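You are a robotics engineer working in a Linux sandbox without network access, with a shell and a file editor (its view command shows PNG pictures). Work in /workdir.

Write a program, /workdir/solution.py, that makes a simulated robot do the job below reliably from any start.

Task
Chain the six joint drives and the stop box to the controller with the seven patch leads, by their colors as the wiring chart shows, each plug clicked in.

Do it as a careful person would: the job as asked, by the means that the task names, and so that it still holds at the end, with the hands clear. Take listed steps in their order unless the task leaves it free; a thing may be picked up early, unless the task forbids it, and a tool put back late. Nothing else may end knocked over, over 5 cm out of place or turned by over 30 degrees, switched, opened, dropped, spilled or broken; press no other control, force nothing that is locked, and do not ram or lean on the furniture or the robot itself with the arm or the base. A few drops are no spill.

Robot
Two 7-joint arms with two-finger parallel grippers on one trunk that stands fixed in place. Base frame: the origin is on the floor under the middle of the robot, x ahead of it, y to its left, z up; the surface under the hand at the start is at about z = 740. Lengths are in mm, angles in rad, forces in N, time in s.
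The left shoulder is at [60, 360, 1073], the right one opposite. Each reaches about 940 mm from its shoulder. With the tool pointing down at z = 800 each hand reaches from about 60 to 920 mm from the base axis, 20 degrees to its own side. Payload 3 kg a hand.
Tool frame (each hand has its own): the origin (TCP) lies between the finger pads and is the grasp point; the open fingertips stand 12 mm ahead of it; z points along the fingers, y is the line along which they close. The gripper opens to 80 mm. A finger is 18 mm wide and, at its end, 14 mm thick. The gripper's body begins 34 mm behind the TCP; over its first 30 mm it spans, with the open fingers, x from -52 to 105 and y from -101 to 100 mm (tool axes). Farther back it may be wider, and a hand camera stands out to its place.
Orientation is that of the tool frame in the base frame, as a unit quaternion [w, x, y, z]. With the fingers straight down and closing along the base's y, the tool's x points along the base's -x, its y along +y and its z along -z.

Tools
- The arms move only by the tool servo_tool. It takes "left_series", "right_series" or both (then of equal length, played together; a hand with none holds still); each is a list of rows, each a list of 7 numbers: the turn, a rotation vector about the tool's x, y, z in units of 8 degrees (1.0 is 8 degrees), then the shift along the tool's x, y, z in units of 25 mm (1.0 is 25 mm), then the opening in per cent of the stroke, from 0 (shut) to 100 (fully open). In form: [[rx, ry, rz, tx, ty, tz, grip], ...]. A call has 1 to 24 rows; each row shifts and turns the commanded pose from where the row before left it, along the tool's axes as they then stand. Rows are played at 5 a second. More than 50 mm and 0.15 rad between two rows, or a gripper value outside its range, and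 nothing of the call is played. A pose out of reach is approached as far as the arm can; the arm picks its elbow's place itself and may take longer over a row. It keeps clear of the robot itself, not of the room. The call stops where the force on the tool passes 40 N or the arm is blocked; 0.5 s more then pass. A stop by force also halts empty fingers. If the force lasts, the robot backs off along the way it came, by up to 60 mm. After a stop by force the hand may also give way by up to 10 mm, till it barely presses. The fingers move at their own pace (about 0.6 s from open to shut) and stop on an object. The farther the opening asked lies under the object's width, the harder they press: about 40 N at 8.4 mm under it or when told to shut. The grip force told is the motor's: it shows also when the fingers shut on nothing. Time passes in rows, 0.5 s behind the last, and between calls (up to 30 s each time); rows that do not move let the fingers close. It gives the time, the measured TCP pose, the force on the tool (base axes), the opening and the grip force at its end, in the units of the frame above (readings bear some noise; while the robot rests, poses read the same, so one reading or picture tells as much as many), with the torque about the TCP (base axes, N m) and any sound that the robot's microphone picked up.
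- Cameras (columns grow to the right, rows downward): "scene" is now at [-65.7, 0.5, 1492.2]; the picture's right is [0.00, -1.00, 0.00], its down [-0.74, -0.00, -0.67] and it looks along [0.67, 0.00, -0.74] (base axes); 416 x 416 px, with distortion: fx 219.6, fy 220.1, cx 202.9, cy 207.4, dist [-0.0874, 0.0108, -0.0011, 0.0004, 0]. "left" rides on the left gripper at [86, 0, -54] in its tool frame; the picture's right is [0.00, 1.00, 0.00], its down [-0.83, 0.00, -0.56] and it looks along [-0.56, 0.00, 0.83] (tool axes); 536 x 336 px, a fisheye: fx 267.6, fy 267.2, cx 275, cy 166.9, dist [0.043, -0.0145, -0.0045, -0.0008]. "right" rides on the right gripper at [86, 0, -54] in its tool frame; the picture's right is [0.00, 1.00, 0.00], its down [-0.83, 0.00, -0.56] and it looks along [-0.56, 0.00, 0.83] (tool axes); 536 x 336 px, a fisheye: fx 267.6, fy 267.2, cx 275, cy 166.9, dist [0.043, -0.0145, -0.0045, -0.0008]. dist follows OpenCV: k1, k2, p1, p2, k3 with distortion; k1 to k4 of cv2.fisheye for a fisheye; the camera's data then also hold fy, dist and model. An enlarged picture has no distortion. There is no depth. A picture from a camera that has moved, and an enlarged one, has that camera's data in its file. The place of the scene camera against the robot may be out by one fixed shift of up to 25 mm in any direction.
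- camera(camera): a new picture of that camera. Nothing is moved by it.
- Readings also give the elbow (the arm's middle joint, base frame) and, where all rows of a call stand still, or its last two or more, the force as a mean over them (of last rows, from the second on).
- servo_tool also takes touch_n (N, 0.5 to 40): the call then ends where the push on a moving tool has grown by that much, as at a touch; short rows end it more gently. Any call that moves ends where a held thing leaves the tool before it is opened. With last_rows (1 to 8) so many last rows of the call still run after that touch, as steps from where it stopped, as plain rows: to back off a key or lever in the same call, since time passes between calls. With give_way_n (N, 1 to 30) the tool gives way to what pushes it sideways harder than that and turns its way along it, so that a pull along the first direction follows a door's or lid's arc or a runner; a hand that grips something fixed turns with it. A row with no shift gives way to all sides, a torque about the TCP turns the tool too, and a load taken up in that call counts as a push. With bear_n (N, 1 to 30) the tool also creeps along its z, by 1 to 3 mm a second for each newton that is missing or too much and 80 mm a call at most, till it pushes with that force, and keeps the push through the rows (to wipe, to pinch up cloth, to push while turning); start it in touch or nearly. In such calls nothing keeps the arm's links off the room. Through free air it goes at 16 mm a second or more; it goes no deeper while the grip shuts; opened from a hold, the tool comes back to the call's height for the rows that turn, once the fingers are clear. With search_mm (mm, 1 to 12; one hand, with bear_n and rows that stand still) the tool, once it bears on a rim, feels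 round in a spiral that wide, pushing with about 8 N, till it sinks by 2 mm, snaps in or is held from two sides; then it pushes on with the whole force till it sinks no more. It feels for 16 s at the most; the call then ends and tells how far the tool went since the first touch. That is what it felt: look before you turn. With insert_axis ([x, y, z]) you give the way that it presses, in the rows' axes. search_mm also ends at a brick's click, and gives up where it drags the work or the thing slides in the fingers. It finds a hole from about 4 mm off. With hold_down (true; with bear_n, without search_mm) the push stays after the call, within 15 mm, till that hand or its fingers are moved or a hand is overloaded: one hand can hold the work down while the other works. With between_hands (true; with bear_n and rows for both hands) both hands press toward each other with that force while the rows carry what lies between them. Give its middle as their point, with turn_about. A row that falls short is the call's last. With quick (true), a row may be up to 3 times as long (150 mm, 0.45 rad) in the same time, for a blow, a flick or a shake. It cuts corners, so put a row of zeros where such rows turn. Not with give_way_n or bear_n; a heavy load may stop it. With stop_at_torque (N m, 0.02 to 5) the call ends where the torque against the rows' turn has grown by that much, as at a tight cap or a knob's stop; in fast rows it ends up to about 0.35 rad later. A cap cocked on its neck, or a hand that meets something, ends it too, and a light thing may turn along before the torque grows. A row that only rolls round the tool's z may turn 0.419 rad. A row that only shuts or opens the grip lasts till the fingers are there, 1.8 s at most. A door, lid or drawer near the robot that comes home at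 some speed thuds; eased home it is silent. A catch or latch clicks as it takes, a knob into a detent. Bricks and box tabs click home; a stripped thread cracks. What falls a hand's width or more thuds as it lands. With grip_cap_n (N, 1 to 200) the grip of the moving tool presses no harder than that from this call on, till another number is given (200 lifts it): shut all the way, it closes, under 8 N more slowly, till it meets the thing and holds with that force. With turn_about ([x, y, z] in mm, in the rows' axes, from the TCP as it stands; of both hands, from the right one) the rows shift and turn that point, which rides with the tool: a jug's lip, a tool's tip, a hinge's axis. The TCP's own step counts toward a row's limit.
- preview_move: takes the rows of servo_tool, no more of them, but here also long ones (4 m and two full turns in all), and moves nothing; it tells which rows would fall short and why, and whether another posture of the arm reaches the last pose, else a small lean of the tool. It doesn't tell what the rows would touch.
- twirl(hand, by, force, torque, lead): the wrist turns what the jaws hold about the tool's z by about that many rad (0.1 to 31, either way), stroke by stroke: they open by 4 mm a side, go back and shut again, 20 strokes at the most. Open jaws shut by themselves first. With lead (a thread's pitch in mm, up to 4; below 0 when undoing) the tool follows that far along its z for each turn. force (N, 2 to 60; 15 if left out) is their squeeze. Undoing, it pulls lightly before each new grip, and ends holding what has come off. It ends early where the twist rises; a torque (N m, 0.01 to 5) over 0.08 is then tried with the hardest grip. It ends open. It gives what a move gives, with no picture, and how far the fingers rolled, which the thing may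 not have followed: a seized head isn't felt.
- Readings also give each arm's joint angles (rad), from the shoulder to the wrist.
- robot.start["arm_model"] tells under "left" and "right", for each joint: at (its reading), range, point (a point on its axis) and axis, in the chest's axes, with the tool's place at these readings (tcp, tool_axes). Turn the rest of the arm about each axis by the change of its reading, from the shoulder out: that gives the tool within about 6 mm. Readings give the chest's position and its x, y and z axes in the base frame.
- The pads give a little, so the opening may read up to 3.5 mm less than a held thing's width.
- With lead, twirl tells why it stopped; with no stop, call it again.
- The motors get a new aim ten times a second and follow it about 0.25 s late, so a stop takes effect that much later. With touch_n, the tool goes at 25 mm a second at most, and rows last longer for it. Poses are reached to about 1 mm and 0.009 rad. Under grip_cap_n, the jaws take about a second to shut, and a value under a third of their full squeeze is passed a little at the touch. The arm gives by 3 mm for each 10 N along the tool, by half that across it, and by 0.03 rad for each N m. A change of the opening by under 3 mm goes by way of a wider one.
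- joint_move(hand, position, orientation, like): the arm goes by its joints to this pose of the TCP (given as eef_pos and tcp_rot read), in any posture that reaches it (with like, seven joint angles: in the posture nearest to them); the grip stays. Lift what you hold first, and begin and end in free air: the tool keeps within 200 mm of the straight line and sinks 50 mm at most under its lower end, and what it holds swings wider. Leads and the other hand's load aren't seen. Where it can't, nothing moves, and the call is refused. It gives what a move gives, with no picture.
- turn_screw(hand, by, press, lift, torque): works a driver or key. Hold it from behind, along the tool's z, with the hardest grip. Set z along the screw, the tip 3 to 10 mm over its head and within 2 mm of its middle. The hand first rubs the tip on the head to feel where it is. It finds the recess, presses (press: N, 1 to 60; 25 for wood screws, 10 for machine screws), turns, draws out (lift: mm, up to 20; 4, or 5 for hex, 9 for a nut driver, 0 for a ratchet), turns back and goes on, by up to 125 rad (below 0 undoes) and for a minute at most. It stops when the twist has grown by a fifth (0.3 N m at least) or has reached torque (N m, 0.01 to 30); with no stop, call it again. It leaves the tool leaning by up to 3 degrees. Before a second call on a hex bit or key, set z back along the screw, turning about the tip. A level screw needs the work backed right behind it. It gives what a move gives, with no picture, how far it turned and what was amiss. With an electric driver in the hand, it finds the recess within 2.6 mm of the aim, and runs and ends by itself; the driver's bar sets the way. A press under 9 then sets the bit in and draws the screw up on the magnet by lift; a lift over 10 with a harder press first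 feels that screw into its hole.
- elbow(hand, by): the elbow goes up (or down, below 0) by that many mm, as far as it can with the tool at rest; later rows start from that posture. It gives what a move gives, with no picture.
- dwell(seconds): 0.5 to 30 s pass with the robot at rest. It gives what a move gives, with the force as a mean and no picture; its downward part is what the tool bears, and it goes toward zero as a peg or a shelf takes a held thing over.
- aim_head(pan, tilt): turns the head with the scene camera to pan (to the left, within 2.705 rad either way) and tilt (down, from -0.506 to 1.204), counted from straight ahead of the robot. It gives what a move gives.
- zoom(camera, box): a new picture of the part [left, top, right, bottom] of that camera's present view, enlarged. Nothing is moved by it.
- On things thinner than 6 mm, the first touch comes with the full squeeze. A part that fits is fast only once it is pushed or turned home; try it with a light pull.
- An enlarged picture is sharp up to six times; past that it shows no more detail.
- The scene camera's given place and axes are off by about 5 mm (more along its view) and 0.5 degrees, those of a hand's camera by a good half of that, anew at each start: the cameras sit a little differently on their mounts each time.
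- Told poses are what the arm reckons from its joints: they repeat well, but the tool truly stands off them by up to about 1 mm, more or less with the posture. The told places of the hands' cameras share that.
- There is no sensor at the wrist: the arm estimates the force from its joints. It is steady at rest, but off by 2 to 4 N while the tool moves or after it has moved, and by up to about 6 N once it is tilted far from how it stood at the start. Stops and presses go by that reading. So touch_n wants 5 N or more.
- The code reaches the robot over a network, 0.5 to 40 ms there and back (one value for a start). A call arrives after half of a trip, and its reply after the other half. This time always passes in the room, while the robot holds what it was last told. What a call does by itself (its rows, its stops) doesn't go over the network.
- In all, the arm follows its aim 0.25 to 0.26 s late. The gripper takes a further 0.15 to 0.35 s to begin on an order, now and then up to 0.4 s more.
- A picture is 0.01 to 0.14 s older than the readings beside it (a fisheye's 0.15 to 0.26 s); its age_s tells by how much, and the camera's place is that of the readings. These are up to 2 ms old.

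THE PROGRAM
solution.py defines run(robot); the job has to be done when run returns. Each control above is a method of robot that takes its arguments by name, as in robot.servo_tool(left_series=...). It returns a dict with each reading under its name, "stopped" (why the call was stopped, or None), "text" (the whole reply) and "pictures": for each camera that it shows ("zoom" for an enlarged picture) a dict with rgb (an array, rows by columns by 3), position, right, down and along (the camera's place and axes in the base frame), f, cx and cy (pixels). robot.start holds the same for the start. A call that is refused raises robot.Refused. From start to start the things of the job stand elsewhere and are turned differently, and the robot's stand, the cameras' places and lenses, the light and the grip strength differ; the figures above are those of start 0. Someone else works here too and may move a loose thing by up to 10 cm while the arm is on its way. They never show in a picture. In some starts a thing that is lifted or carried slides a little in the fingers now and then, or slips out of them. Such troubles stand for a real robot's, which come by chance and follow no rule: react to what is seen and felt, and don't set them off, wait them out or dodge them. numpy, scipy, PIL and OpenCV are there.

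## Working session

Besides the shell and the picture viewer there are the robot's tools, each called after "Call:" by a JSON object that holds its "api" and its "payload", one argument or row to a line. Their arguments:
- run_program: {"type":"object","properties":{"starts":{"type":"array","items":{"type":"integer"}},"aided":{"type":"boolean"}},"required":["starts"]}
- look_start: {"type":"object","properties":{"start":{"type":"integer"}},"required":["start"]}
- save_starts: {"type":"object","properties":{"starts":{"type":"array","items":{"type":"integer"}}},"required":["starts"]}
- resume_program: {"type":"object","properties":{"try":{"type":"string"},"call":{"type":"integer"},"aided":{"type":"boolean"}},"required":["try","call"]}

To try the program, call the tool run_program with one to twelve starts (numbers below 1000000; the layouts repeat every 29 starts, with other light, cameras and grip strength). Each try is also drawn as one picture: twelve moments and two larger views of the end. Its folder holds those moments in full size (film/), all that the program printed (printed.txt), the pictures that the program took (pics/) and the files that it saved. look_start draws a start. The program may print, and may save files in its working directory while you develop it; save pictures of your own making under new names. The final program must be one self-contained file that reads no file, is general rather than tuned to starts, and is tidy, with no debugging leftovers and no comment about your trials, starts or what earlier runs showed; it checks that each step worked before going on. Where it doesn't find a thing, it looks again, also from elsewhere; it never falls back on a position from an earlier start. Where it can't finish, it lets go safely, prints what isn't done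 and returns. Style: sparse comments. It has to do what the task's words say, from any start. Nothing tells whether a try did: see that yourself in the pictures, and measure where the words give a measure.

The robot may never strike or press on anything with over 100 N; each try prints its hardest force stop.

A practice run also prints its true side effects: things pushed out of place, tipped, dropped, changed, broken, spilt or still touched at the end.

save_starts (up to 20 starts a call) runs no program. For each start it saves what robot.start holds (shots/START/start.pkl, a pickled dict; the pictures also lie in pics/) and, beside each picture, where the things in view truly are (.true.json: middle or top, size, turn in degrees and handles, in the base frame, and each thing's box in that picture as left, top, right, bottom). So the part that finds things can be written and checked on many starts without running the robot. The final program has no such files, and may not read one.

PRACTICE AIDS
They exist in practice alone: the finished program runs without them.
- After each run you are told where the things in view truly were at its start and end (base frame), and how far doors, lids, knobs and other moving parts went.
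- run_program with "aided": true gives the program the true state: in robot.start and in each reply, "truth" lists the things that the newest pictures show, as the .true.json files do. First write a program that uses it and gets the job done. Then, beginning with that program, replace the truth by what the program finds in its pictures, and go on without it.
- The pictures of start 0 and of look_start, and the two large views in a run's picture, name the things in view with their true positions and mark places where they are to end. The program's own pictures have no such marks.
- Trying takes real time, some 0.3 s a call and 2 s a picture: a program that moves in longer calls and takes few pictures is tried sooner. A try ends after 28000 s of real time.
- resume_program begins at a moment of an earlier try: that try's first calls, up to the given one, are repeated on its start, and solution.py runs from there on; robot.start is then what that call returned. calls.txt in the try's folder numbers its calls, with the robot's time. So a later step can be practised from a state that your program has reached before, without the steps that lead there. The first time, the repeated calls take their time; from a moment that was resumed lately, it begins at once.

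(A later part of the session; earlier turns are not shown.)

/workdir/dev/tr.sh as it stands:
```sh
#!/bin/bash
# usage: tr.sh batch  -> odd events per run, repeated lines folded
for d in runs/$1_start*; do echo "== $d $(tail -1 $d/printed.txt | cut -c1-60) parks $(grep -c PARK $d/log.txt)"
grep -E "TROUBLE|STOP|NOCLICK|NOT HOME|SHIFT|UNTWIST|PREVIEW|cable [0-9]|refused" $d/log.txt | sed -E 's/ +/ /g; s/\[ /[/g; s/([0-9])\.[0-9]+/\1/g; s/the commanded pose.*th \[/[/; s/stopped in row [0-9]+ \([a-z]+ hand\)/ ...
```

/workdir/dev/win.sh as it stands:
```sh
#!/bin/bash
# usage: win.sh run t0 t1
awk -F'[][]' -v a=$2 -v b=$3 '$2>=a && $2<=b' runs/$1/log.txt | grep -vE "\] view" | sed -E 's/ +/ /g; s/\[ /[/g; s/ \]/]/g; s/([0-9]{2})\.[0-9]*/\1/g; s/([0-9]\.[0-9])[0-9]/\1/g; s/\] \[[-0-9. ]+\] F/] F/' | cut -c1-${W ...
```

Call:
{"api": "run_program", "payload": {
  "starts": [40,41,42,43,44,45,47,48,49,50,51,53]
}}

```text
start 40: the program ran to its end; ended at 569 s after 405 calls; force stops 0; side effects: none; picture: runs/014_start40/film.png
truly, at the start (base frame, mm): red patch lead middle [615.0, -116.0, 743.0]; red plug middle [675.0, -72.0, 747.0], turned -74.0 degrees; red plug middle [689.0, -120.0, 747.0], turned -74.0 degrees; blue patch lead middle [685.0, 116.0, 743.0]; blue plug middle [756.0, 137.0, 747.0], turned -94.0 degrees; blue plug middle [753.0, 87.0, 747.0], turned -94.0 degrees; blue patch lead middle [680.0, -207.0, 743.0]; blue plug middle [751.0, -189.0, 747.0], turned -95.0 degrees; blue plug middle [746.0, -238.0, 747.0], turned -95.0 degrees; blue patch lead middle [684.0, -477.0, 743.0]; blue plug middle [734.0, -423.0, 747.0], turned -62.0 degrees; blue plug middle [757.0, -467.0, 747.0], turned -62.0 degrees; yellow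 patch lead middle [645.0, 236.0, 743.0]; yellow plug middle [719.0, 242.0, 747.0], turned -106.0 degrees; yellow plug middle [705.0, 193.0, 747.0], turned -106.0 degrees; yellow patch lead middle [589.0, 42.0, 743.0]
truly, at the end (base frame, mm): red patch lead middle [711.0, 178.0, 787.0]; red plug middle [780.0, 212.0, 792.0], turned -90.0 degrees; red plug middle [780.0, 145.0, 793.0], turned -90.0 degrees; blue patch lead middle [710.0, 73.0, 788.0]; blue plug middle [780.0, 99.0, 792.0], turned -90.0 degrees; blue plug middle [780.0, 46.0, 793.0], turned -91.0 degrees; blue patch lead middle [710.0, -17.0, 788.0]; blue plug middle [780.0, 6.0, 792.0], turned -90.0 degrees; blue plug middle [780.0, -40.0, 793.0], turned -90.0 degrees; blue patch lead middle [711.0, -102.0, 788.0]; blue plug middle [780.0, -80.0, 792.0], turned -90.0 degrees; blue plug middle [780.0, -126.0, 793.0], turned -90.0 degrees; yellow patch lead middle [710.0, -361.0, 787.0]; yellow plug middle [780.0, -338.0, 792.0], turned -90.0 degrees; yellow plug middle [780.0, -384.0, 792.0], turned -90.0 degrees; yellow patch lead middle [710.0, -276.0, 788.0]
All seven leads are clicked in.

start 41: the program ran to its end; ended at 665 s after 493 calls; force stops 0; side effects: none; picture: runs/014_start41/film.png
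truly, at the start (base frame, mm): red patch lead middle [631.0, -120.0, 743.0]; red plug middle [689.0, -91.0, 747.0], turned -87.0 degrees; red plug middle [692.0, -141.0, 747.0], turned -87.0 degrees; blue patch lead middle [503.0, 86.0, 743.0]; blue plug middle [572.0, 111.0, 747.0], turned -90.0 degrees; blue plug middle [572.0, 61.0, 747.0], turned -89.0 degrees; blue patch lead middle [520.0, -144.0, 743.0]; blue plug middle [585.0, -110.0, 747.0], turned -82.0 degrees; blue plug middle [592.0, -159.0, 747.0], turned -82.0 degrees; blue patch lead middle [627.0, -450.0, 743.0]; blue plug middle [700.0, -448.0, 747.0], turned -107.0 degrees; blue plug middle [685.0, -495.0, 747.0], turned -107.0 degrees; yellow patch lead middle [541.0, 252.0, 743.0]; yellow plug middle [615.0, 251.0, 747.0], turned -111.0 degrees; yellow plug middle [597.0, 204.0, 747.0], turned -111.0 degrees; yellow patch lead middle [615.0, 21.0, 743.0]
truly, at the end (base frame, mm): red patch lead middle [670.0, 178.0, 788.0]; red plug middle [730.0, 212.0, 792.0], turned -89.0 degrees; red plug middle [730.0, 145.0, 792.0], turned -90.0 degrees; blue patch lead middle [661.0, 73.0, 787.0]; blue plug middle [730.0, 99.0, 792.0], turned -89.0 degrees; blue plug middle [730.0, 46.0, 792.0], turned -90.0 degrees; blue patch lead middle [660.0, -17.0, 788.0]; blue plug middle [730.0, 6.0, 792.0], turned -90.0 degrees; blue plug middle [730.0, -40.0, 793.0], turned -90.0 degrees; blue patch lead middle [661.0, -102.0, 788.0]; blue plug middle [730.0, -80.0, 792.0], turned -90.0 degrees; blue plug middle [730.0, -126.0, 793.0], turned -90.0 degrees; yellow patch lead middle [660.0, -275.0, 787.0]; yellow plug middle [730.0, -252.0, 792.0], turned -90.0 degrees; yellow plug middle [730.0, -298.0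, 792.0], turned -90.0 degrees; yellow patch lead middle [661.0, -361.0, 787.0]
All seven leads are clicked in.

start 42: the program ran to its end; ended at 502 s after 365 calls; force stops 0; side effects: none; picture: runs/014_start42/film.png
truly, at the start (base frame, mm): red patch lead middle [680.0, -53.0, 743.0]; red plug middle [751.0, -39.0, 747.0], turned -97.0 degrees; red plug middle [746.0, -88.0, 747.0], turned -97.0 degrees; blue patch lead middle [552.0, 235.0, 743.0]; blue plug middle [624.0, 221.0, 747.0], turned -121.0 degrees; blue plug middle [599.0, 178.0, 747.0], turned -121.0 degrees; blue patch lead middle [576.0, -113.0, 743.0]; blue plug middle [645.0, -86.0, 747.0], turned -88.0 degrees; blue plug middle [646.0, -136.0, 747.0], turned -88.0 degrees; blue patch lead middle [662.0, -362.0, 743.0]; blue plug middle [732.0, -339.0, 747.0], turned -92.0 degrees; blue plug middle [730.0, -389.0, 747.0], turned -92.0 degrees; yellow patch lead middle [647.0, 292.0, 743.0]; yellow plug middle [703.0, 341.0, 747.0], turned -69.0 degrees; yellow plug middle [721.0, 294.0, 747.0], turned -69.0 degrees; yellow patch lead middle [675.0, 139.0, 743.0]
truly, at the end (base frame, mm): red patch lead middle [711.0, 281.0, 787.0]; red plug middle [780.0, 312.0, 792.0], turned -89.0 degrees; red plug middle [780.0, 246.0, 792.0], turned -91.0 degrees; blue patch lead middle [710.0, 83.0, 788.0]; blue plug middle [780.0, 106.0, 792.0], turned -90.0 degrees; blue plug middle [780.0, 60.0, 793.0], turned -90.0 degrees; blue patch lead middle [710.0, 173.0, 788.0]; blue plug middle [780.0, 199.0, 792.0], turned -90.0 degrees; blue plug middle [780.0, 147.0, 793.0], turned -90.0 degrees; blue patch lead middle [710.0, -2.0, 788.0]; blue plug middle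 [780.0, 20.0, 792.0], turned -90.0 degrees; blue plug middle [780.0, -25.0, 793.0], turned -90.0 degrees; yellow patch lead middle [710.0, -175.0, 788.0]; yellow plug middle [780.0, -152.0, 792.0], turned -89.0 degrees; yellow plug middle [780.0, -198.0, 793.0], turned -90.0 degrees; yellow patch lead middle [710.0, -89.0, 788.0]
All seven leads are clicked in.

start 43: the program ran to its end; ended at 759 s after 564 calls; force stops 0; side effects: none; picture: runs/014_start43/film.png
truly, at the start (base frame, mm): red patch lead middle [628.0, -193.0, 743.0]; red plug middle [692.0, -177.0, 747.0], turned -84.0 degrees; red plug middle [697.0, -227.0, 747.0], turned -84.0 degrees; blue patch lead middle [493.0, 36.0, 743.0]; blue plug middle [565.0, 52.0, 747.0], turned -97.0 degrees; blue plug middle [559.0, 2.0, 747.0], turned -97.0 degrees; blue patch lead middle [542.0, -280.0, 743.0]; blue plug middle [587.0, -223.0, 747.0], turned -58.0 degrees; blue plug middle [614.0, -265.0, 747.0], turned -58.0 degrees; blue patch lead middle [513.0, -412.0, 743.0]; blue plug middle [585.0, -425.0, 747.0], turned -120.0 degrees; blue plug middle [560.0, -468.0, 747.0], turned -120.0 degrees; yellow patch lead middle [575.0, 212.0, 743.0]; yellow plug middle [650.0, 211.0, 747.0], turned -111.0 degrees; yellow plug middle [632.0, 164.0, 747.0], turned -111.0 degrees; yellow patch lead middle [599.0, -9.0, 744.0]
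truly, at the end (base frame, mm): red patch lead middle [664.0, 142.0, 788.0]; red plug middle [730.0, 162.0, 792.0], turned -90.0 degrees; red plug middle [730.0, 95.0, 793.0], turned -90.0 degrees; blue patch lead middle [660.0, -66.0, 787.0]; blue plug middle [730.0, -44.0, 792.0], turned -90.0 degrees; blue plug middle [730.0, -90.0, 793.0], turned -90.0 degrees; blue patch lead middle [660.0, -153.0, 787.0]; blue plug middle [730.0, -129.0, 792.0], turned -90.0 degrees; blue plug middle [730.0, -176.0, 793.0], turned -90.0 degrees; blue patch lead middle [661.0, 23.0, 787.0]; blue plug middle [730.0, 49.0, 792.0], turned -89.0 degrees; blue plug middle [730.0, -4.0, 793.0], turned -90.0 degrees; yellow patch lead middle [660.0, -239.0, 785.0]; yellow plug middle [730.0, -215.0, 792.0], turned -90.0 degrees; yellow plug middle [730.0, -262.0, 792.0], turned -90.0 degrees; yellow patch lead middle [504.0, -232.0, 744.0]
Not done (the free plug for J5 IN was not found). No plug is clicked into J5 IN, J5 OUT, J6 IN.

start 44: the program ran to its end; ended at 495 s after 363 calls; force stops 0; side effects: none; picture: runs/014_start44/film.png
truly, at the start (base frame, mm): red patch lead middle [656.0, -74.0, 743.0]; red plug middle [730.0, -72.0, 747.0], turned -108.0 degrees; red plug middle [714.0, -120.0, 747.0], turned -108.0 degrees; blue patch lead middle [608.0, 94.0, 743.0]; blue plug middle [671.0, 132.0, 747.0], turned -79.0 degrees; blue plug middle [681.0, 83.0, 747.0], turned -79.0 degrees; blue patch lead middle [607.0, -203.0, 743.0]; blue plug middle [671.0, -168.0, 747.0], turned -81.0 degrees; blue plug middle [679.0, -217.0, 747.0], turned -81.0 degrees; blue patch lead middle [637.0, -406.0, 743.0]; blue plug middle [709.0, -423.0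, 747.0], turned -123.0 degrees; blue plug middle [681.0, -465.0, 747.0], turned -123.0 degrees; yellow patch lead middle [608.0, 226.0, 743.0]; yellow plug middle [671.0, 266.0, 747.0], turned -78.0 degrees; yellow plug middle [682.0, 217.0, 747.0], turned -78.0 degrees; yellow patch lead middle [558.0, 22.0, 743.0]
truly, at the end (base frame, mm): red patch lead middle [711.0, 179.0, 787.0]; red plug middle [780.0, 212.0, 792.0], turned -90.0 degrees; red plug middle [780.0, 146.0, 792.0], turned -90.0 degrees; blue patch lead middle [710.0, -103.0, 788.0]; blue plug middle [780.0, -80.0, 792.0], turned -89.0 degrees; blue plug middle [780.0, -126.0, 793.0], turned -90.0 degrees; blue patch lead middle [711.0, 73.0, 788.0]; blue plug middle [780.0, 99.0, 792.0], turned -90.0 degrees; blue plug middle [780.0, 46.0, 793.0], turned -90.0 degrees; blue patch lead middle [711.0, -16.0, 788.0]; blue plug middle [780.0, 6.0, 792.0], turned -90.0 degrees; blue plug middle [780.0, -39.0, 793.0], turned -90.0 degrees; yellow patch lead middle [710.0, -275.0, 787.0]; yellow plug middle [780.0, -252.0, 792.0], turned -90.0 degrees; yellow plug middle [780.0, -298.0, 793.0], turned -90.0 degrees; yellow patch lead middle [710.0, -362.0, 788.0]
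All seven leads are clicked in.

start 45: the program ran to its end; ended at 510 s after 360 calls; force stops 0; side effects: none; picture: runs/014_start45/film.png
truly, at the start (base frame, mm): red patch lead middle [610.0, -13.0, 743.0]; red plug middle [672.0, 27.0, 747.0], turned -77.0 degrees; red plug middle [683.0, -22.0, 747.0], turned -77.0 degrees; blue patch lead middle [496.0, 229.0, 743.0]; blue plug middle [570.0, 230.0, 747.0], turned -108.0 degrees; blue plug middle [554.0, 183.0, 747.0], turned -108.0 degrees; blue patch lead middle [508.0, -107.0, 743.0]; blue plug middle [580.0, -90.0, 747.0], turned -96.0 degrees; blue plug middle [575.0, -140.0, 747.0], turned -96.0 degrees; blue patch lead middle [556.0, -307.0, 743.0]; blue plug middle [618.0, -268.0, 747.0], turned -77.0 degrees; blue plug middle [630.0, -316.0, 747.0], turned -77.0 degrees; yellow patch lead middle [556.0, 318.0, 743.0]; yellow plug middle [617.0, 360.0, 747.0], turned -75.0 degrees; yellow plug middle [630.0, 311.0, 747.0], turned -75.0 degrees; yellow patch lead middle [601.0, 103.0, 743.0]
truly, at the end (base frame, mm): red patch lead middle [661.0, 278.0, 788.0]; red plug middle [730.0, 312.0, 792.0], turned -90.0 degrees; red plug middle [730.0, 245.0, 793.0], turned -90.0 degrees; blue patch lead middle [660.0, -3.0, 788.0]; blue plug middle [730.0, 20.0, 792.0], turned -90.0 degrees; blue plug middle [730.0, -26.0, 793.0], turned -90.0 degrees; blue patch lead middle [661.0, 172.0, 788.0]; blue plug middle [730.0, 199.0, 792.0], turned -90.0 degrees; blue plug middle [730.0, 146.0, 793.0], turned -90.0 degrees; blue patch lead middle [661.0, 84.0, 788.0]; blue plug middle [730.0, 106.0, 792.0], turned -90.0 degrees; blue plug middle [730.0, 60.0, 793.0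], turned -90.0 degrees; yellow patch lead middle [660.0, -176.0, 787.0]; yellow plug middle [730.0, -152.0, 792.0], turned -90.0 degrees; yellow plug middle [730.0, -198.0, 793.0], turned -90.0 degrees; yellow patch lead middle [660.0, -262.0, 788.0]
All seven leads are clicked in.

start 47: the program ran to its end; ended at 702 s after 497 calls; force stops 0; side effects: none; picture: runs/014_start47/film.png
truly, at the start (base frame, mm): red patch lead middle [601.0, -79.0, 743.0]; red plug middle [659.0, -34.0, 747.0], turned -72.0 degrees; red plug middle [675.0, -81.0, 747.0], turned -72.0 degrees; blue patch lead middle [637.0, 106.0, 743.0]; blue plug middle [704.0, 115.0, 747.0], turned -91.0 degrees; blue plug middle [703.0, 65.0, 747.0], turned -91.0 degrees; blue patch lead middle [634.0, -186.0, 743.0]; blue plug middle [702.0, -156.0, 747.0], turned -85.0 degrees; blue plug middle [706.0, -206.0, 747.0], turned -85.0 degrees; blue patch lead middle [628.0, -421.0, 743.0]; blue plug middle [690.0, -381.0, 747.0], turned -77.0 degrees; blue plug middle [702.0, -429.0, 747.0], turned -77.0 degrees; yellow patch lead middle [527.0, 287.0, 743.0]; yellow plug middle [598.0, 311.0, 747.0], turned -91.0 degrees; yellow plug middle [597.0, 261.0, 747.0], turned -91.0 degrees; yellow patch lead middle [518.0, 92.0, 743.0]
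truly, at the end (base frame, mm): red patch lead middle [661.0, 228.0, 788.0]; red plug middle [730.0, 262.0, 792.0], turned -89.0 degrees; red plug middle [730.0, 195.0, 793.0], turned -90.0 degrees; blue patch lead middle [663.0, 135.0, 787.0]; blue plug middle [730.0, 149.0, 792.0], turned -89.0 degrees; blue plug middle [730.0, 96.0, 793.0], turned -90.0 degrees; blue patch lead middle [660.0, 33.0, 787.0]; blue plug middle [730.0, 56.0, 792.0], turned -90.0 degrees; blue plug middle [730.0, 10.0, 793.0], turned -90.0 degrees; blue patch lead middle [660.0, -52.0, 788.0]; blue plug middle [730.0, -30.0, 792.0], turned -90.0 degrees; blue plug middle [730.0, -76.0, 793.0], turned -90.0 degrees; yellow patch lead middle [660.0, -311.0, 787.0]; yellow plug middle [730.0, -287.0, 792.0], turned -90.0 degrees; yellow plug middle [730.0, -334.0, 793.0], turned -90.0 degrees; yellow patch lead middle [660.0, -225.0, 788.0]
All seven leads are clicked in.

start 48: the program ran to its end; ended at 630 s after 470 calls; force stops 0; side effects: none; picture: runs/014_start48/film.png
truly, at the start (base frame, mm): red patch lead middle [635.0, -53.0, 743.0]; red plug middle [705.0, -30.0, 747.0], turned -92.0 degrees; red plug middle [703.0, -80.0, 747.0], turned -92.0 degrees; blue patch lead middle [594.0, 138.0, 743.0]; blue plug middle [664.0, 161.0, 747.0], turned -91.0 degrees; blue plug middle [663.0, 111.0, 747.0], turned -91.0 degrees; blue patch lead middle [686.0, -206.0, 743.0]; blue plug middle [755.0, -178.0, 747.0], turned -87.0 degrees; blue plug middle [757.0, -228.0, 747.0], turned -87.0 degrees; blue patch lead middle [698.0, -457.0, 743.0]; blue plug middle [744.0, -400.0, 747.0], turned -59.0 degrees; blue plug middle [770.0, -443.0, 747.0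], turned -59.0 degrees; yellow patch lead middle [657.0, 245.0, 743.0]; yellow plug middle [703.0, 303.0, 747.0], turned -59.0 degrees; yellow plug middle [729.0, 260.0, 747.0], turned -59.0 degrees; yellow patch lead middle [575.0, 52.0, 743.0]
truly, at the end (base frame, mm): red patch lead middle [711.0, 229.0, 787.0]; red plug middle [780.0, 262.0, 792.0], turned -90.0 degrees; red plug middle [780.0, 195.0, 793.0], turned -90.0 degrees; blue patch lead middle [711.0, 122.0, 787.0]; blue plug middle [780.0, 149.0, 792.0], turned -90.0 degrees; blue plug middle [780.0, 96.0, 793.0], turned -90.0 degrees; blue patch lead middle [711.0, 33.0, 788.0]; blue plug middle [780.0, 56.0, 792.0], turned -90.0 degrees; blue plug middle [780.0, 10.0, 792.0], turned -90.0 degrees; blue patch lead middle [710.0, -52.0, 788.0]; blue plug middle [780.0, -30.0, 792.0], turned -90.0 degrees; blue plug middle [780.0, -76.0, 793.0], turned -90.0 degrees; yellow patch lead middle [710.0, -225.0, 787.0]; yellow plug middle [780.0, -202.0, 791.0], turned -90.0 degrees; yellow plug middle [780.0, -248.0, 793.0], turned -90.0 degrees; yellow patch lead middle [710.0, -139.0, 787.0]
All seven leads are clicked in.

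start 49: the program ran to its end; ended at 532 s after 383 calls; force stops 0; side effects: none; picture: runs/014_start49/film.png
truly, at the start (base frame, mm): red patch lead middle [629.0, 50.0, 743.0]; red plug middle [702.0, 63.0, 747.0], turned -100.0 degrees; red plug middle [692.0, 14.0, 747.0], turned -100.0 degrees; blue patch lead middle [548.0, 186.0, 743.0]; blue plug middle [609.0, 227.0, 747.0], turned -76.0 degrees; blue plug middle [621.0, 178.0, 747.0], turned -76.0 degrees; blue patch lead middle [635.0, -204.0, 743.0]; blue plug middle [704.0, -177.0, 747.0], turned -88.0 degrees; blue plug middle [705.0, -227.0, 747.0], turned -88.0 degrees; blue patch lead middle [614.0, -354.0, 743.0]; blue plug middle [687.0, -345.0, 747.0], turned -103.0 degrees; blue plug middle [676.0, -394.0, 747.0], turned -103.0 degrees; yellow patch lead middle [564.0, 317.0, 743.0]; yellow plug middle [634.0, 341.0, 747.0], turned -91.0 degrees; yellow plug middle [634.0, 291.0, 747.0], turned -91.0 degrees; yellow patch lead middle [543.0, 111.0, 743.0]
truly, at the end (base frame, mm): red patch lead middle [661.0, 278.0, 788.0]; red plug middle [730.0, 312.0, 792.0], turned -89.0 degrees; red plug middle [730.0, 245.0, 793.0], turned -90.0 degrees; blue patch lead middle [661.0, -3.0, 787.0]; blue plug middle [730.0, 20.0, 792.0], turned -90.0 degrees; blue plug middle [730.0, -26.0, 793.0], turned -90.0 degrees; blue patch lead middle [661.0, 173.0, 787.0]; blue plug middle [730.0, 199.0, 792.0], turned -90.0 degrees; blue plug middle [730.0, 146.0, 792.0], turned -90.0 degrees; blue patch lead middle [661.0, 83.0, 788.0]; blue plug middle [730.0, 106.0, 792.0], turned -90.0 degrees; blue plug middle [730.0, 60.0, 792.0], turned -90.0 degrees; yellow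 patch lead middle [660.0, -89.0, 787.0]; yellow plug middle [730.0, -66.0, 792.0], turned -90.0 degrees; yellow plug middle [730.0, -112.0, 793.0], turned -90.0 degrees; yellow patch lead middle [660.0, -175.0, 788.0]
All seven leads are clicked in.

start 50: the program ran to its end; ended at 629 s after 464 calls; force stops 0; side effects: none; picture: runs/014_start50/film.png
truly, at the start (base frame, mm): red patch lead middle [562.0, 44.0, 743.0]; red plug middle [624.0, 84.0, 747.0], turned -77.0 degrees; red plug middle [635.0, 36.0, 747.0], turned -77.0 degrees; blue patch lead middle [579.0, 282.0, 743.0]; blue plug middle [652.0, 272.0, 747.0], turned -117.0 degrees; blue plug middle [629.0, 227.0, 747.0], turned -117.0 degrees; blue patch lead middle [628.0, -30.0, 743.0]; blue plug middle [701.0, -36.0, 747.0], turned -114.0 degrees; blue plug middle [681.0, -81.0, 747.0], turned -114.0 degrees; blue patch lead middle [671.0, -205.0, 743.0]; blue plug middle [746.0, -188.0, 747.0], turned -108.0 degrees; blue plug middle [731.0, -235.0, 747.0], turned -108.0 degrees; yellow patch lead middle [592.0, 417.0, 743.0]; yellow plug middle [666.0, 417.0, 747.0], turned -110.0 degrees; yellow plug middle [649.0, 370.0, 747.0], turned -110.0 degrees; yellow patch lead middle [666.0, 142.0, 743.0]
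truly, at the end (base frame, mm): red patch lead middle [711.0, 329.0, 788.0]; red plug middle [780.0, 362.0, 792.0], turned -90.0 degrees; red plug middle [780.0, 296.0, 793.0], turned -90.0 degrees; blue patch lead middle [710.0, 133.0, 787.0]; blue plug middle [780.0, 156.0, 792.0], turned -90.0 degrees; blue plug middle [780.0, 110.0, 793.0], turned -90.0 degrees; blue patch lead middle [710.0, 223.0, 788.0]; blue plug middle [780.0, 249.0, 792.0], turned -90.0 degrees; blue plug middle [780.0, 196.0, 793.0], turned -90.0 degrees; blue patch lead middle [713.0, 33.0, 787.0]; blue plug middle [780.0, 70.0, 792.0], turned -90.0 degrees; blue plug middle [780.0, 24.0, 792.0], turned -89.0 degrees; yellow patch lead middle [710.0, -125.0, 787.0]; yellow plug middle [780.0, -102.0, 792.0], turned -90.0 degrees; yellow plug middle [780.0, -148.0, 793.0], turned -90.0 degrees; yellow patch lead middle [710.0, -210.0, 787.0]
All seven leads are clicked in.

start 51: the program ran to its end; ended at 580 s after 416 calls; force stops 1, the hardest at 40 N; side effects: none; picture: runs/014_start51/film.png
truly, at the start (base frame, mm): red patch lead middle [673.0, 13.0, 743.0]; red plug middle [741.0, 40.0, 747.0], turned -88.0 degrees; red plug middle [742.0, -10.0, 747.0], turned -88.0 degrees; blue patch lead middle [549.0, 224.0, 743.0]; blue plug middle [616.0, 216.0, 747.0], turned -117.0 degrees; blue plug middle [613.0, 189.0, 747.0], turned -101.0 degrees; blue patch lead middle [561.0, -119.0, 743.0]; blue plug middle [619.0, -74.0, 747.0], turned -72.0 degrees; blue plug middle [635.0, -122.0, 747.0], turned -72.0 degrees; blue patch lead middle [582.0, -270.0, 743.0]; blue plug middle [654.0, -287.0, 747.0], turned -123.0 degrees; blue plug middle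 [627.0, -329.0, 747.0], turned -122.0 degrees; yellow patch lead middle [563.0, 293.0, 743.0]; yellow plug middle [626.0, 336.0, 747.0], turned -74.0 degrees; yellow plug middle [634.0, 289.0, 747.0], turned -72.0 degrees; yellow patch lead middle [668.0, 155.0, 743.0]
truly, at the end (base frame, mm): red patch lead middle [711.0, 278.0, 788.0]; red plug middle [780.0, 312.0, 792.0], turned -89.0 degrees; red plug middle [780.0, 245.0, 793.0], turned -90.0 degrees; blue patch lead middle [597.0, 220.0, 749.0]; blue plug middle [531.0, 196.0, 748.0], turned 32.0 degrees; blue plug middle [525.0, 216.0, 749.0], turned -66.0 degrees; blue patch lead middle [710.0, 173.0, 788.0]; blue plug middle [780.0, 199.0, 792.0], turned -90.0 degrees; blue plug middle [780.0, 146.0, 793.0], turned -90.0 degrees; blue patch lead middle [711.0, 84.0, 788.0]; blue plug middle [780.0, 106.0, 792.0], turned -90.0 degrees; blue plug middle [780.0, 60.0, 793.0], turned -90.0 degrees; yellow patch lead middle [501.0, 85.0, 744.0]; yellow plug middle [568.0, 117.0, 747.0], turned -86.0 degrees; yellow plug middle [574.0, 61.0, 747.0], turned -90.0 degrees; yellow patch lead middle [415.0, -30.0, 743.0]
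Not done (the fingers met something on their way down). No plug is clicked into J2 OUT, J3 IN, J3 OUT, J4 IN, J4 OUT, J5 IN, J5 OUT, J6 IN.

start 53: the program ran to its end; ended at 570 s after 418 calls; force stops 0; side effects: none; picture: runs/014_start53/film.png
truly, at the start (base frame, mm): red patch lead middle [522.0, 18.0, 743.0]; red plug middle [576.0, 64.0, 747.0], turned -70.0 degrees; red plug middle [594.0, 28.0, 747.0], turned -63.0 degrees; blue patch lead middle [615.0, 240.0, 743.0]; blue plug middle [684.0, 266.0, 747.0], turned -89.0 degrees; blue plug middle [685.0, 216.0, 747.0], turned -89.0 degrees; blue patch lead middle [624.0, -117.0, 743.0]; blue plug middle [672.0, -61.0, 747.0], turned -61.0 degrees; blue plug middle [697.0, -105.0, 747.0], turned -60.0 degrees; blue patch lead middle [568.0, -297.0, 763.0]; blue plug middle [631.0, -327.0, 754.0], turned 156.0 degrees; blue plug middle [619.0, -339.0, 749.0], turned -35.0 degrees; yellow patch lead middle [518.0, 320.0, 743.0]; yellow plug middle [581.0, 360.0, 747.0], turned -78.0 degrees; yellow plug middle [592.0, 311.0, 747.0], turned -78.0 degrees; yellow patch lead middle [582.0, 116.0, 743.0]
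truly, at the end (base frame, mm): red patch lead middle [661.0, 329.0, 787.0]; red plug middle [730.0, 362.0, 792.0], turned -90.0 degrees; red plug middle [730.0, 295.0, 792.0], turned -90.0 degrees; blue patch lead middle [660.0, 133.0, 787.0]; blue plug middle [730.0, 156.0, 792.0], turned -90.0 degrees; blue plug middle [730.0, 110.0, 793.0], turned -90.0 degrees; blue patch lead middle [660.0, 223.0, 788.0]; blue plug middle [730.0, 249.0, 792.0], turned -90.0 degrees; blue plug middle [730.0, 196.0, 793.0], turned -90.0 degrees; blue patch lead middle [660.0, 47.0, 787.0]; blue plug middle [730.0, 70.0, 792.0], turned -90.0 degrees; blue plug middle [730.0, 24.0, 793.0], turned -90.0 degrees; yellow patch lead middle [660.0, -125.0, 788.0]; yellow plug middle [730.0, -102.0, 792.0], turned -90.0 degrees; yellow plug middle [730.0, -147.0, 793.0], turned -90.0 degrees; yellow patch lead middle [660.0, -211.0, 788.0]
All seven leads are clicked in.
```

```bash
cd /workdir; wc -l solution.py; cp solution.py /tmp/solution_014.py; N=9 W=110 dev/tr.sh 014
```

```text
1386 solution.py
== runs/014_start40 All seven leads are clicked in. parks 3
[43] TROUBLE the left hand did not arrive (out of reach)
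[240] TROUBLE the plug sits badly in the fingers
[514] TROUBLE the right hand did not arrive (out of reach)
== runs/014_start41 All seven leads are clicked in. parks 3
[174] TROUBLE the plug sits badly in the fingers
[521] TROUBLE the right hand did not arrive (out of reach)
[560] SHIFT 13 plug [-30 -63 -39] -11 cable 24
[588] TROUBLE the plug sits badly in the fingers
[612] TROUBLE the right hand did not arrive (out of reach)
== runs/014_start42 All seven leads are clicked in. parks 3
== runs/014_start43 Not done (the free plug for J5 IN was not found). No plug is parks 6
[362] TROUBLE the plug sits badly in the fingers
[484] TROUBLE the right hand did not arrive (out of reach)
[501] TROUBLE the yellow lead is no longer where it was
[503] TROUBLE the left hand did not arrive (out of reach)
[518] TROUBLE the right hand did not arrive (out of reach)
[564] TROUBLE the yellow lead is no longer where it was
[584] PREVIEW right hand would fall short: row 4 (row 4: joint 6 at its end (1 is at the shoulder); short by 9
[591] TROUBLE the right hand did not arrive (out of reach)
[620] TROUBLE the free plug for J5 IN was not found
== runs/014_start44 All seven leads are clicked in. parks 3
== runs/014_start45 All seven leads are clicked in. parks 2
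[284] TROUBLE the left hand did not arrive (out of reach)
== runs/014_start47 All seven leads are clicked in. parks 3
[177] TROUBLE the plug sits badly in the fingers
[348] NOCLICK 4 reached [-21 -3 0] heard None went [] F [-0 2 0] w 15
[365] NOCLICK 4 reached [-21 -2 -0 ] heard None went [] F [-1 3 -0] w 15
[382] NOCLICK 4 reached [-22 -2 1. ] heard None went [] F [-0 3 0] w 15
[384] TROUBLE the plug did not click into J1 OUT
[405] NOT HOME 4
== runs/014_start48 All seven leads are clicked in. parks 4
[230] TROUBLE the plug sits badly in the fingers
[263] left STOP : the held thing left the tool; the commanded pose is now the measured one [608 195 885] [-0 0
[263] TROUBLE the left hand did not arrive (: the held thing left the tool; the commanded pose is now the meas
[277] TROUBLE the blue lead is no longer where it was
[360] TROUBLE the plug sits badly in the fingers
== runs/014_start49 All seven leads are clicked in. parks 4
== runs/014_start50 All seven leads are clicked in. parks 7
[343] TROUBLE the fingers met something on their way down
== runs/014_start51 Not done (the fingers met something on their way down). No p parks 18
[46] left STOP : the force on the tool changed by as much as was asked; [560 115 765] [-2. -0 2. ] w 15 
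[255] PARK blue left [-230 -71 -45. ] -28 cable 22
[288] left STOP : the force on the tool changed by as much as was asked; [614 216 768] [-1 -0 3] w 33 
[288] TROUBLE the fingers met something on their way down
[304] TROUBLE the blue lead is no longer where it was
[309] PARK blue left [-232 -115 -45. ] -158 cable 22
[333] PARK blue left [-248 -74 -45. ] -0 cable 22
[364] left STOP : the force on the tool changed by as much as was asked; [612 232 768] [-0 0 1] w 33 
[364] TROUBLE the fingers met something on their way down
== runs/014_start53 All seven leads are clicked in. parks 6
[75] PREVIEW left hand would fall short: row 1 (row 1: the arm can't take that pose from this posture; short b
[303] PARK blue right [-160 -673 -45. ] 149 cable 23
[312] right STOP : the force on the tool changed by as much as was asked; the commanded pose now lies on the r
[312] TROUBLE the fingers met something on their way down
[319] PARK blue right [-183 -680 -45. ] -21 cable 23
```

```bash
cd /workdir; for r in 40:43 40:514 41:521 41:612 43:484 43:503 43:518 43:591 45:284; do s=${r%:*}; t=${r#*:}; echo "-- $r"; awk -F'[][]' -v t=$t '$2>=t-6 && $2<t+1' runs/014_start$s/log.txt | grep -B3 -m1 "did not arrive" | grep -E " at |untw" | tail -2 | sed -E 's/ +/ /g; s/\[ /[/g; s/([0-9]{2})\.[0-9]*/\1/g; s/([0-9]\.[0-9])[0-9]/\1/g; s/ F \[[^]]*\]//' | cut -c1-150; done
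```

```text
-- 40:43
[42] left at [578 183 819] err [-0.3 -0.6 -0.4] [0.1 0.1 0.1] w 15 j [1.3 0.8 -1.0 2.4 -0.4 -0.5 -1.9] 
[43] left at [558 183 767] err [8.8 -0.7 26] [0.5 -0.0 -0.0] w 15 j [1.1 0.7 -0.7 2.5 -0.0 -0.5 -2.3] 
-- 40:514
[513] right at [761 -337 846] err [0.2 0.2 -1.2] [0. 0. 0.] w 28 j [-2.6 -0.7 2.6 1.8 0.7 0.3 -3.6] 
[514] right at [685 -399 846] err [48 39 0.5] [-0.4 -7.6 -0.2] w 36 j [-2.8 -0.6 2.8 1.9 0.6 0.1 -3.6] 
-- 41:521
[521] right at [693 -382 801] err [-5.1 -0.1 1.8] [0.0 -4.2 -0.0] w 15 j [-0.1 0.7 0.0 2.2 -0. -0.5 -3.2] 
-- 41:612
[612] right at [696 -382 804] err [-14 0.0 1.0] [-0.1 -1.6 -0.1] w 15 j [-0.1 0.7 0.0 2.2 0.0 -0.5 -3.2] 
-- 43:484
[484] right at [690 -348 806] err [-8.1 -0.0 3.6] [-0.1 -5.9 -0.4] w 15 j [0.0 0.6 -0. 2.2 0.0 -0.5 -3.1] 
-- 43:503
[503] left at [424 22 1126] err [-0.4 0.2 9.8] [-0.4 -0.8 -0.4] w 79 j [0.6 -0.3 0.2 2.3 -0.2 0.8 -2.2 ] 
-- 43:518
[518] right at [709 -333 782] err [-2.6 -1.1 15] [1.0 1.0 -0.0] w 35 j [-0.3 0.7 0.2 2.1 -0.3 -0.4 -3.2] 
-- 43:591
[588] right untwist [593 -327 991] [-0.6 0.0 0.4 2.5 -1.1 -0.2 -2.3] None
[591] right at [567 -221 818] err [0.4 0.6 10] [-0.0 0.0 -0.1] w 15 j [0.9 0.6 -0.6 2.5 0.0 -0.5 -2.6] 
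-- 45:284
[284] left at [700 -50 783] err [-0.0 2.0 17] [0.0 -0.1 0.2] w 36 j [2.8 -1.7 -1.7 1.5 -2.4 1.4 -1.5] 
```

```bash
cd /workdir; dev/win.sh 014_start47 328 350 | cut -c1-140 | tail -14; dev/win.sh 014_start43 566 622 | grep -vE "fit|opening" | cut -c1-150 | head -24
```

```text
[328] left at [540 500 1130] err [-1.6 1. 1.2] F [1.6 -0.5 0.9] w 80 j [0.1 -0.3 -0.3 2.4 -0.3 0.7 -2.6] 
[331] right at [678 56 951] err [-0.0 -0.0 -1.0] F [-1.1 2.4 -1.5] w 15 j [2.8 -1.1 -1.8 1.6 -1.6 1.1 -1.7] 
[333] right at [678 56 802] err [0.1 -0.9 -0.5] F [-1.0 2.3 -0.0] w 15 j [2.8 -1.5 -1.8 1.5 -2.1 1.2 -1.6] 
[333] fit 43 q 0.9 world [685 55 792] ypr [0.2 -0.2 -0.1]
[333] held [0.9 -0.0 12] lean 30 room 3.4
[335] right at [699 56 802] err [-0.9 -2.1 -1.1] F [-1.3 2.9 0.1] w 15 j [2.8 -1.7 -1.6 1.5 -2.2 1.3 -1.8] 
[335] right at [707 56 802] err [-8.9 -2.1 -0.9] F [-1.3 2.8 0.1] w 15 j [2.8 -1.7 -1.6 1.5 -2.2 1.3 -1.8] 
[348] NOCLICK 4 reached [-21 -3.6 0.1] heard None went [] F [-0.5 2.2 0.0] w 15
[349] right at [686 52 802] err [1.1 0.8 -0.4] F [-0.2 2.3 -1.1] w 15 j [2.8 -1.6 -1.7 1.5 -2.1 1.2 -1.7] 
[567] right at [523 -297 1126] err [-0.2 0.5 -0.1] F [0.4 0.6 -0.8] w 79 j [0.2 -0.4 -0.0 2.5 -0.1 0.7 -2.9] 
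[570] left at [524 112 1126] err [0.5 -0.2 -0.2] F [1.7 1.7 -0.5] w 79 j [0.4 -0.2 0.0 2.3 -0.2 0.7 -2.4] 
[570] survey 69 y2(-25,-450,1) y2(-185,-481,1) over: []
[570] PARK yellow right [-23 -486 -45] 10 33
[574] right at [638 -326 861] err [-0.1 0.2 -0.9] F [-0.3 1.5 -2.1] w 33 j [0.0 0.3 0.0 2.3 0.2 0.0 -3.4] 
[574] grip plan 33 [709 -326 756] 24 cable False yaw 13 lean 42 room 2.0
[576] right at [704 -326 778] err [-0.3 0.2 -0.9] F [0.5 -0.7 -2.3] w 23 j [-0.2 0.8 0.2 2.1 -0.1 -0.5 -3.3] pop
[578] right at [709 -326 756] err [-0.7 -0.2 -0.2] F [-0.5 -0.3 -2.4] w 23 j [-0.2 0.8 0.1 2.0 -0.1 -0.5 -3.3] 
[581] right at [684 -326 951] err [-0.5 0.1 -0.7] F [0.1 0.3 -3.] w 15 j [-0.4 0.3 0.4 2.3 -0.4 -0.2 -3.0] 
[581] to [-185 -383 -45]
[584] left at [540 500 1130] err [0.2 0.4 -1.8] F [0.6 0.5 0.2] w 79 j [0.1 -0.3 -0.3 2.4 -0.3 0.7 -2.6] 
[584] PREVIEW right hand would fall short: row 4 (row 4: joint 6 at its end (1 is at the shoulder); short by 9.0 mm and 0.0 rad; another posture of th
[586] right at [593 -326 991] err [-0.4 -0.4 -0.4] F [1.4 -1.1 -2.3] w 15 j [-1.2 0.0 1.0 2.5 -0.9 -0.2 -2.5] 
[588] right untwist [593 -327 991] [-0.6 0.0 0.4 2.5 -1.1 -0.2 -2.3] None
[591] right at [567 -221 818] err [0.4 0.6 10] F [1.3 -0.2 -1.8] w 15 j [0.9 0.6 -0.6 2.5 0.0 -0.5 -2.6] 
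[591] TROUBLE the right hand did not arrive (out of reach)
[592] right at [547 -221 766] err [19 0.4 59] F [1.6 0.4 -2.1] w 15 j [0.9 0.6 -0.6 2.5 0. -0.5 -2.6] 
[595] right at [552 -220 886] err [-0.3 0.2 -0.7] F [0.8 0.5 -1.7] w 28 j [1.1 0.3 -0.7 2.6 0.0 -0.4 -2.7] 
[598] right at [423 -387 1126] err [-1.3 0.9 0.3] F [0.6 0.5 -1.5] w 79 j [2.5 0.9 -2.6 2.7 0.5 0.9 -3.6] 
[604] right untwist [422 -386 1126] [0.1 -0.8 -0.2 2.7 -0.2 0.8 -3.0] None
[607] left at [424 22 1126] err [0.5 -0.5 0.4] F [1.1 -0.3 0.2] w 79 j [0.5 -0.3 0.2 2.3 -0.2 0.8 -2.2] 
[607] survey 72 y2(-182,-342,1) y2(-184,-481,2) over: []
[611] left at [540 500 1130] err [0.7 0.7 -1.] F [0.9 0.4 -0.6] w 79 j [0.1 -0.3 -0.3 2.4 -0.3 0.7 -2.6] 
[615] right at [638 -363 846] err [0.7 -2.0 0.6] F [1.4 0.6 -2.4] w 35 j [-0.0 0.4 0.1 2.4 0.2 -0.2 -3.3] 
```

```bash
cd /workdir; ls; ls dev; wc -l dev/p*.py; cat dev/p6_arm.py
```

```text
dev
pics
runs
shots
solution.py
start0
base.py
build.py
devtools.py
geo.py
jl.py
lg.sh
lib.py
mont.py
p1_geom.py
p2_cal.py
p3_rail.py
p4_plugs.py
p5_leads.py
p6_arm.py
p7_job.py
t_detect.py
t_dims.py
t_fit.py
tr.sh
util.py
win.sh
x_reach.py
  147 dev/p1_geom.py
   42 dev/p2_cal.py
  138 dev/p3_rail.py
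  192 dev/p4_plugs.py
   98 dev/p5_leads.py
  156 dev/p6_arm.py
  559 dev/p7_job.py
 1332 total


# ---------------------------------------------------------------- arms

class Trouble(Exception):
    """A step didn't work; the job lets go, looks again and goes on."""


def hand_points(width):
    """Points on the side of the hand that can meet things, in the tool frame."""
    corners = np.array([(30, -90), (76, -61), (96, -48), (110, -68), (90, -81)], float)
    camera = [(x, y, z) for a, b in zip(corners, corners[1:]) for x, z in np.linspace(a, b, 7) for y in (-13, 0, 13)]
    across = np.linspace(-100, 100, 26)
    fingers = [patch([-9, 0, 9], [s * (width / 2 + y) for y in ys], zs) for s in (1, -1)
               for ys, zs in (((0, 7, 14), (12, 3, -6)), ((4, 12, 20), (-14,)), ((4, 15, 26), (-22, -30)))]
    return np.vstack([camera, patch(np.linspace(-20, 20, 6), across, [-34]), patch([-31, 31], across, [-60, -80, -100]),
                      patch([-52, -28], [-15, 0, 15], [-41, -80]), *fingers])


class Arm:
    def __init__(self, robot, name):
        self.robot, self.name, self.side = robot, name, 1 if name == 'left' else -1
        start = robot.start
        self.read(start)
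        self.aim, self.opening = self.tcp, 80.0
        self.lens = View(start['pictures'][name])
        self.mount = self.told = self.tcp.inverse() * self.lens.pose
        chest = Frame(start['chest position'], np.array(start['chest axes']).T)
        self.shoulder = chest.out(start['arm_model'][name]['point'][1])
        self.posture = None
        self.offset = np.zeros(3)    # of the sockets, as this arm has felt them

    def read(self, reply):
        w, x, y, z = reply[self.name + '_tcp_rot']
        self.tcp = Frame(reply[self.name + '_eef_pos'], Rotation.from_quat([x, y, z, w]).as_matrix())
        self.width, self.joints = reply[self.name + '_width'], reply[self.name + '_joint angles']
        self.force = np.array(reply.get(self.name + '_mean force', reply[self.name + '_ft_force']))
        self.reply = reply

    def spare_reach(self, tcp):
        flange = tcp.into(self.shoulder) + [0, 0, 207]
        return 719 - np.hypot(flange[2], np.hypot(*flange[:2]) - 88)

    def twist(self, tcp):
        """About how far the wrist is rolled; it has room from -0.5 to 5 rad."""
        x, y, _ = tcp.out([0, 0, -207]) - self.shoulder
        return (self.side * (tcp.yaw - np.arctan2(y, x)) + 1.3) % (2 * np.pi) - 1.3

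    def the_way_round(self, goals):
        """The goals, with a pose between any two that the wrist has to turn far for."""
        way = []
        for start, goal in zip([self.aim, *goals], goals):
            change = self.twist(goal) - self.twist(start)
            if abs(change) > 2:
                way.append(Frame((start.p + goal.p) / 2, turn(UP * self.side * change / 2) @ start.R))
            way.append(goal)
        return way

    def off(self, goal):
        """How far the tool is from a pose, a turn counted at 100 mm."""
        return np.linalg.norm(self.tcp.p - goal.p) + 100 * np.linalg.norm(rotvec(self.tcp.R.T @ goal.R))

    def play(self, rows, **options):
        series = [[*map(float, row), float(self.opening / 0.8)] for row in rows]
        self.read(self.robot.servo_tool(**{self.name + '_series': series}, **options))
        if self.reply['stopped'] or 'bear_n' in options:
            self.aim = self.tcp
        return self.reply['stopped']

    def rows_through(self, goals, step):
        rows, goals = [], self.the_way_round(goals)
        for start, goal in zip([self.aim, *goals], goals):
            shift, twist = goal.p - start.p, rotvec(start.R.T @ goal.R)
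            n = int(max(np.linalg.norm(shift) / step, np.linalg.norm(twist) / (step * 0.003))) + 1
            rows += [[*(twist / n / (8 * DEG)), *(shift / n / 25 @ start.R @ turn(twist * i / n))] for i in range(n)]
        return rows

    def can_follow(self, *goals):
        series = [[*map(float, row), 100.0] for row in self.rows_through(goals, 150)[:24]]
        reply = self.robot.preview_move(**{self.name + '_series': series})
        if 'fall short' in reply['text']: note('PREVIEW', reply['text'][:260])  #DEV
        return 'fall short' not in reply['text']

    def move(self, *goals, opening=None, step=48.0, settle=False, **options):
        """Straight lines through the goals; gives the reason if it was stopped."""
        self.opening = self.opening if opening is None else opening
        rows = self.rows_through(goals, step) + [[0] * 6] * (2 * settle)
        self.aim = goals[-1]
        for i in range(0, len(rows), 24):
            stopped = self.play(rows[i:i + 24], **options)
            if stopped:
                note(self.name, 'STOP', stopped[:150], self.tcp.p, self.force, 'w', self.width, self.reply.get('heard', ''))  #DEV
                return stopped
        note(self.name, 'at', self.aim.p, 'err', self.tcp.p - self.aim.p, rotvec(self.aim.R.T @ self.tcp.R) / DEG, 'F', self.force, 'w', self.width, 'j', np.array(self.joints), self.reply.get('heard', ''))  #DEV
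        if self.off(self.aim) > 9:
            self.aim = self.tcp
        return None

    def go(self, *goals, **options):
        """A move that has to arrive."""
        stopped = self.move(*goals, **options)
        if stopped or self.off(goals[-1]) > 9:
            raise Trouble(f'the {self.name} hand did not arrive ({stopped or "out of reach"})')

    def untwist(self):
        """Back into the arm's usual posture, the tool staying where it is; in free air only."""
        x, y, z, w = Rotation.from_matrix(self.tcp.R).as_quat()
        try:
            self.read(self.robot.joint_move(hand=self.name, position=self.tcp.p.tolist(), like=self.posture,
                                            orientation=[float(v) for v in (w, x, y, z)]))
        except self.robot.Refused as e:
            note('swing refused', e)  #DEV
            return
        note(self.name, 'untwist', self.tcp.p, np.array(self.joints), self.reply['stopped'])  #DEV
        self.aim = self.tcp

    @property
    def holding(self):
        return self.opening == 0 and self.width > 1.5

    @property
    def holds_plug(self):
        """By its two narrow sides."""
        return self.opening == 0 and abs(self.width - (PLUG_WIDTH - 0.8)) < 1.2

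    def set_opening(self, opening, rows=1):
        self.opening = opening
        self.play([[0] * 6] * rows)
        note(self.name, 'opening', opening, 'w', self.width, 'F', self.force, self.reply['stopped'])  #DEV

    def look(self, point=None, size=336):
        """A picture of the hand's camera: all of it, or a square of size pixels round a point, enlarged."""
        if point is None:
            picture = self.robot.camera(camera=self.name)['pictures'][self.name]
        else:
            middle = self.lens.project(self.tcp.into(point), self.mount)
            corner = np.clip(np.round(middle - size / 2), 0, np.array(self.lens.light.shape[::-1]) - size)
            box = [int(v) for v in (*corner, *(corner + size))]
            picture = self.robot.zoom(camera=self.name, box=box)['pictures']['zoom']
        view = View(picture)
        view.tcp = Frame(self.tcp.p, view.pose.R @ self.told.R.T)
        view.pose = view.tcp * self.mount
        view.fingers = finger_boxes(view.tcp, self.width)
        keep_view(self, view, picture)  #DEV
        return view

    def calibrate(self):
        views, widths = [], []
        for opening, size in ((80, 280), (20, 140)):
            self.set_opening(opening, 4)
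            views.append(self.look(self.tcp.out([0, 0, 3]), size))
            widths.append(min(self.width, 80))
        mount = fit_mount(views, widths, self.told)
        self.mount = mount or self.mount
        note(self.name, 'mount', self.mount.p, 'told', self.told.p, mount is not None)  #DEV
        return mount is not None
```

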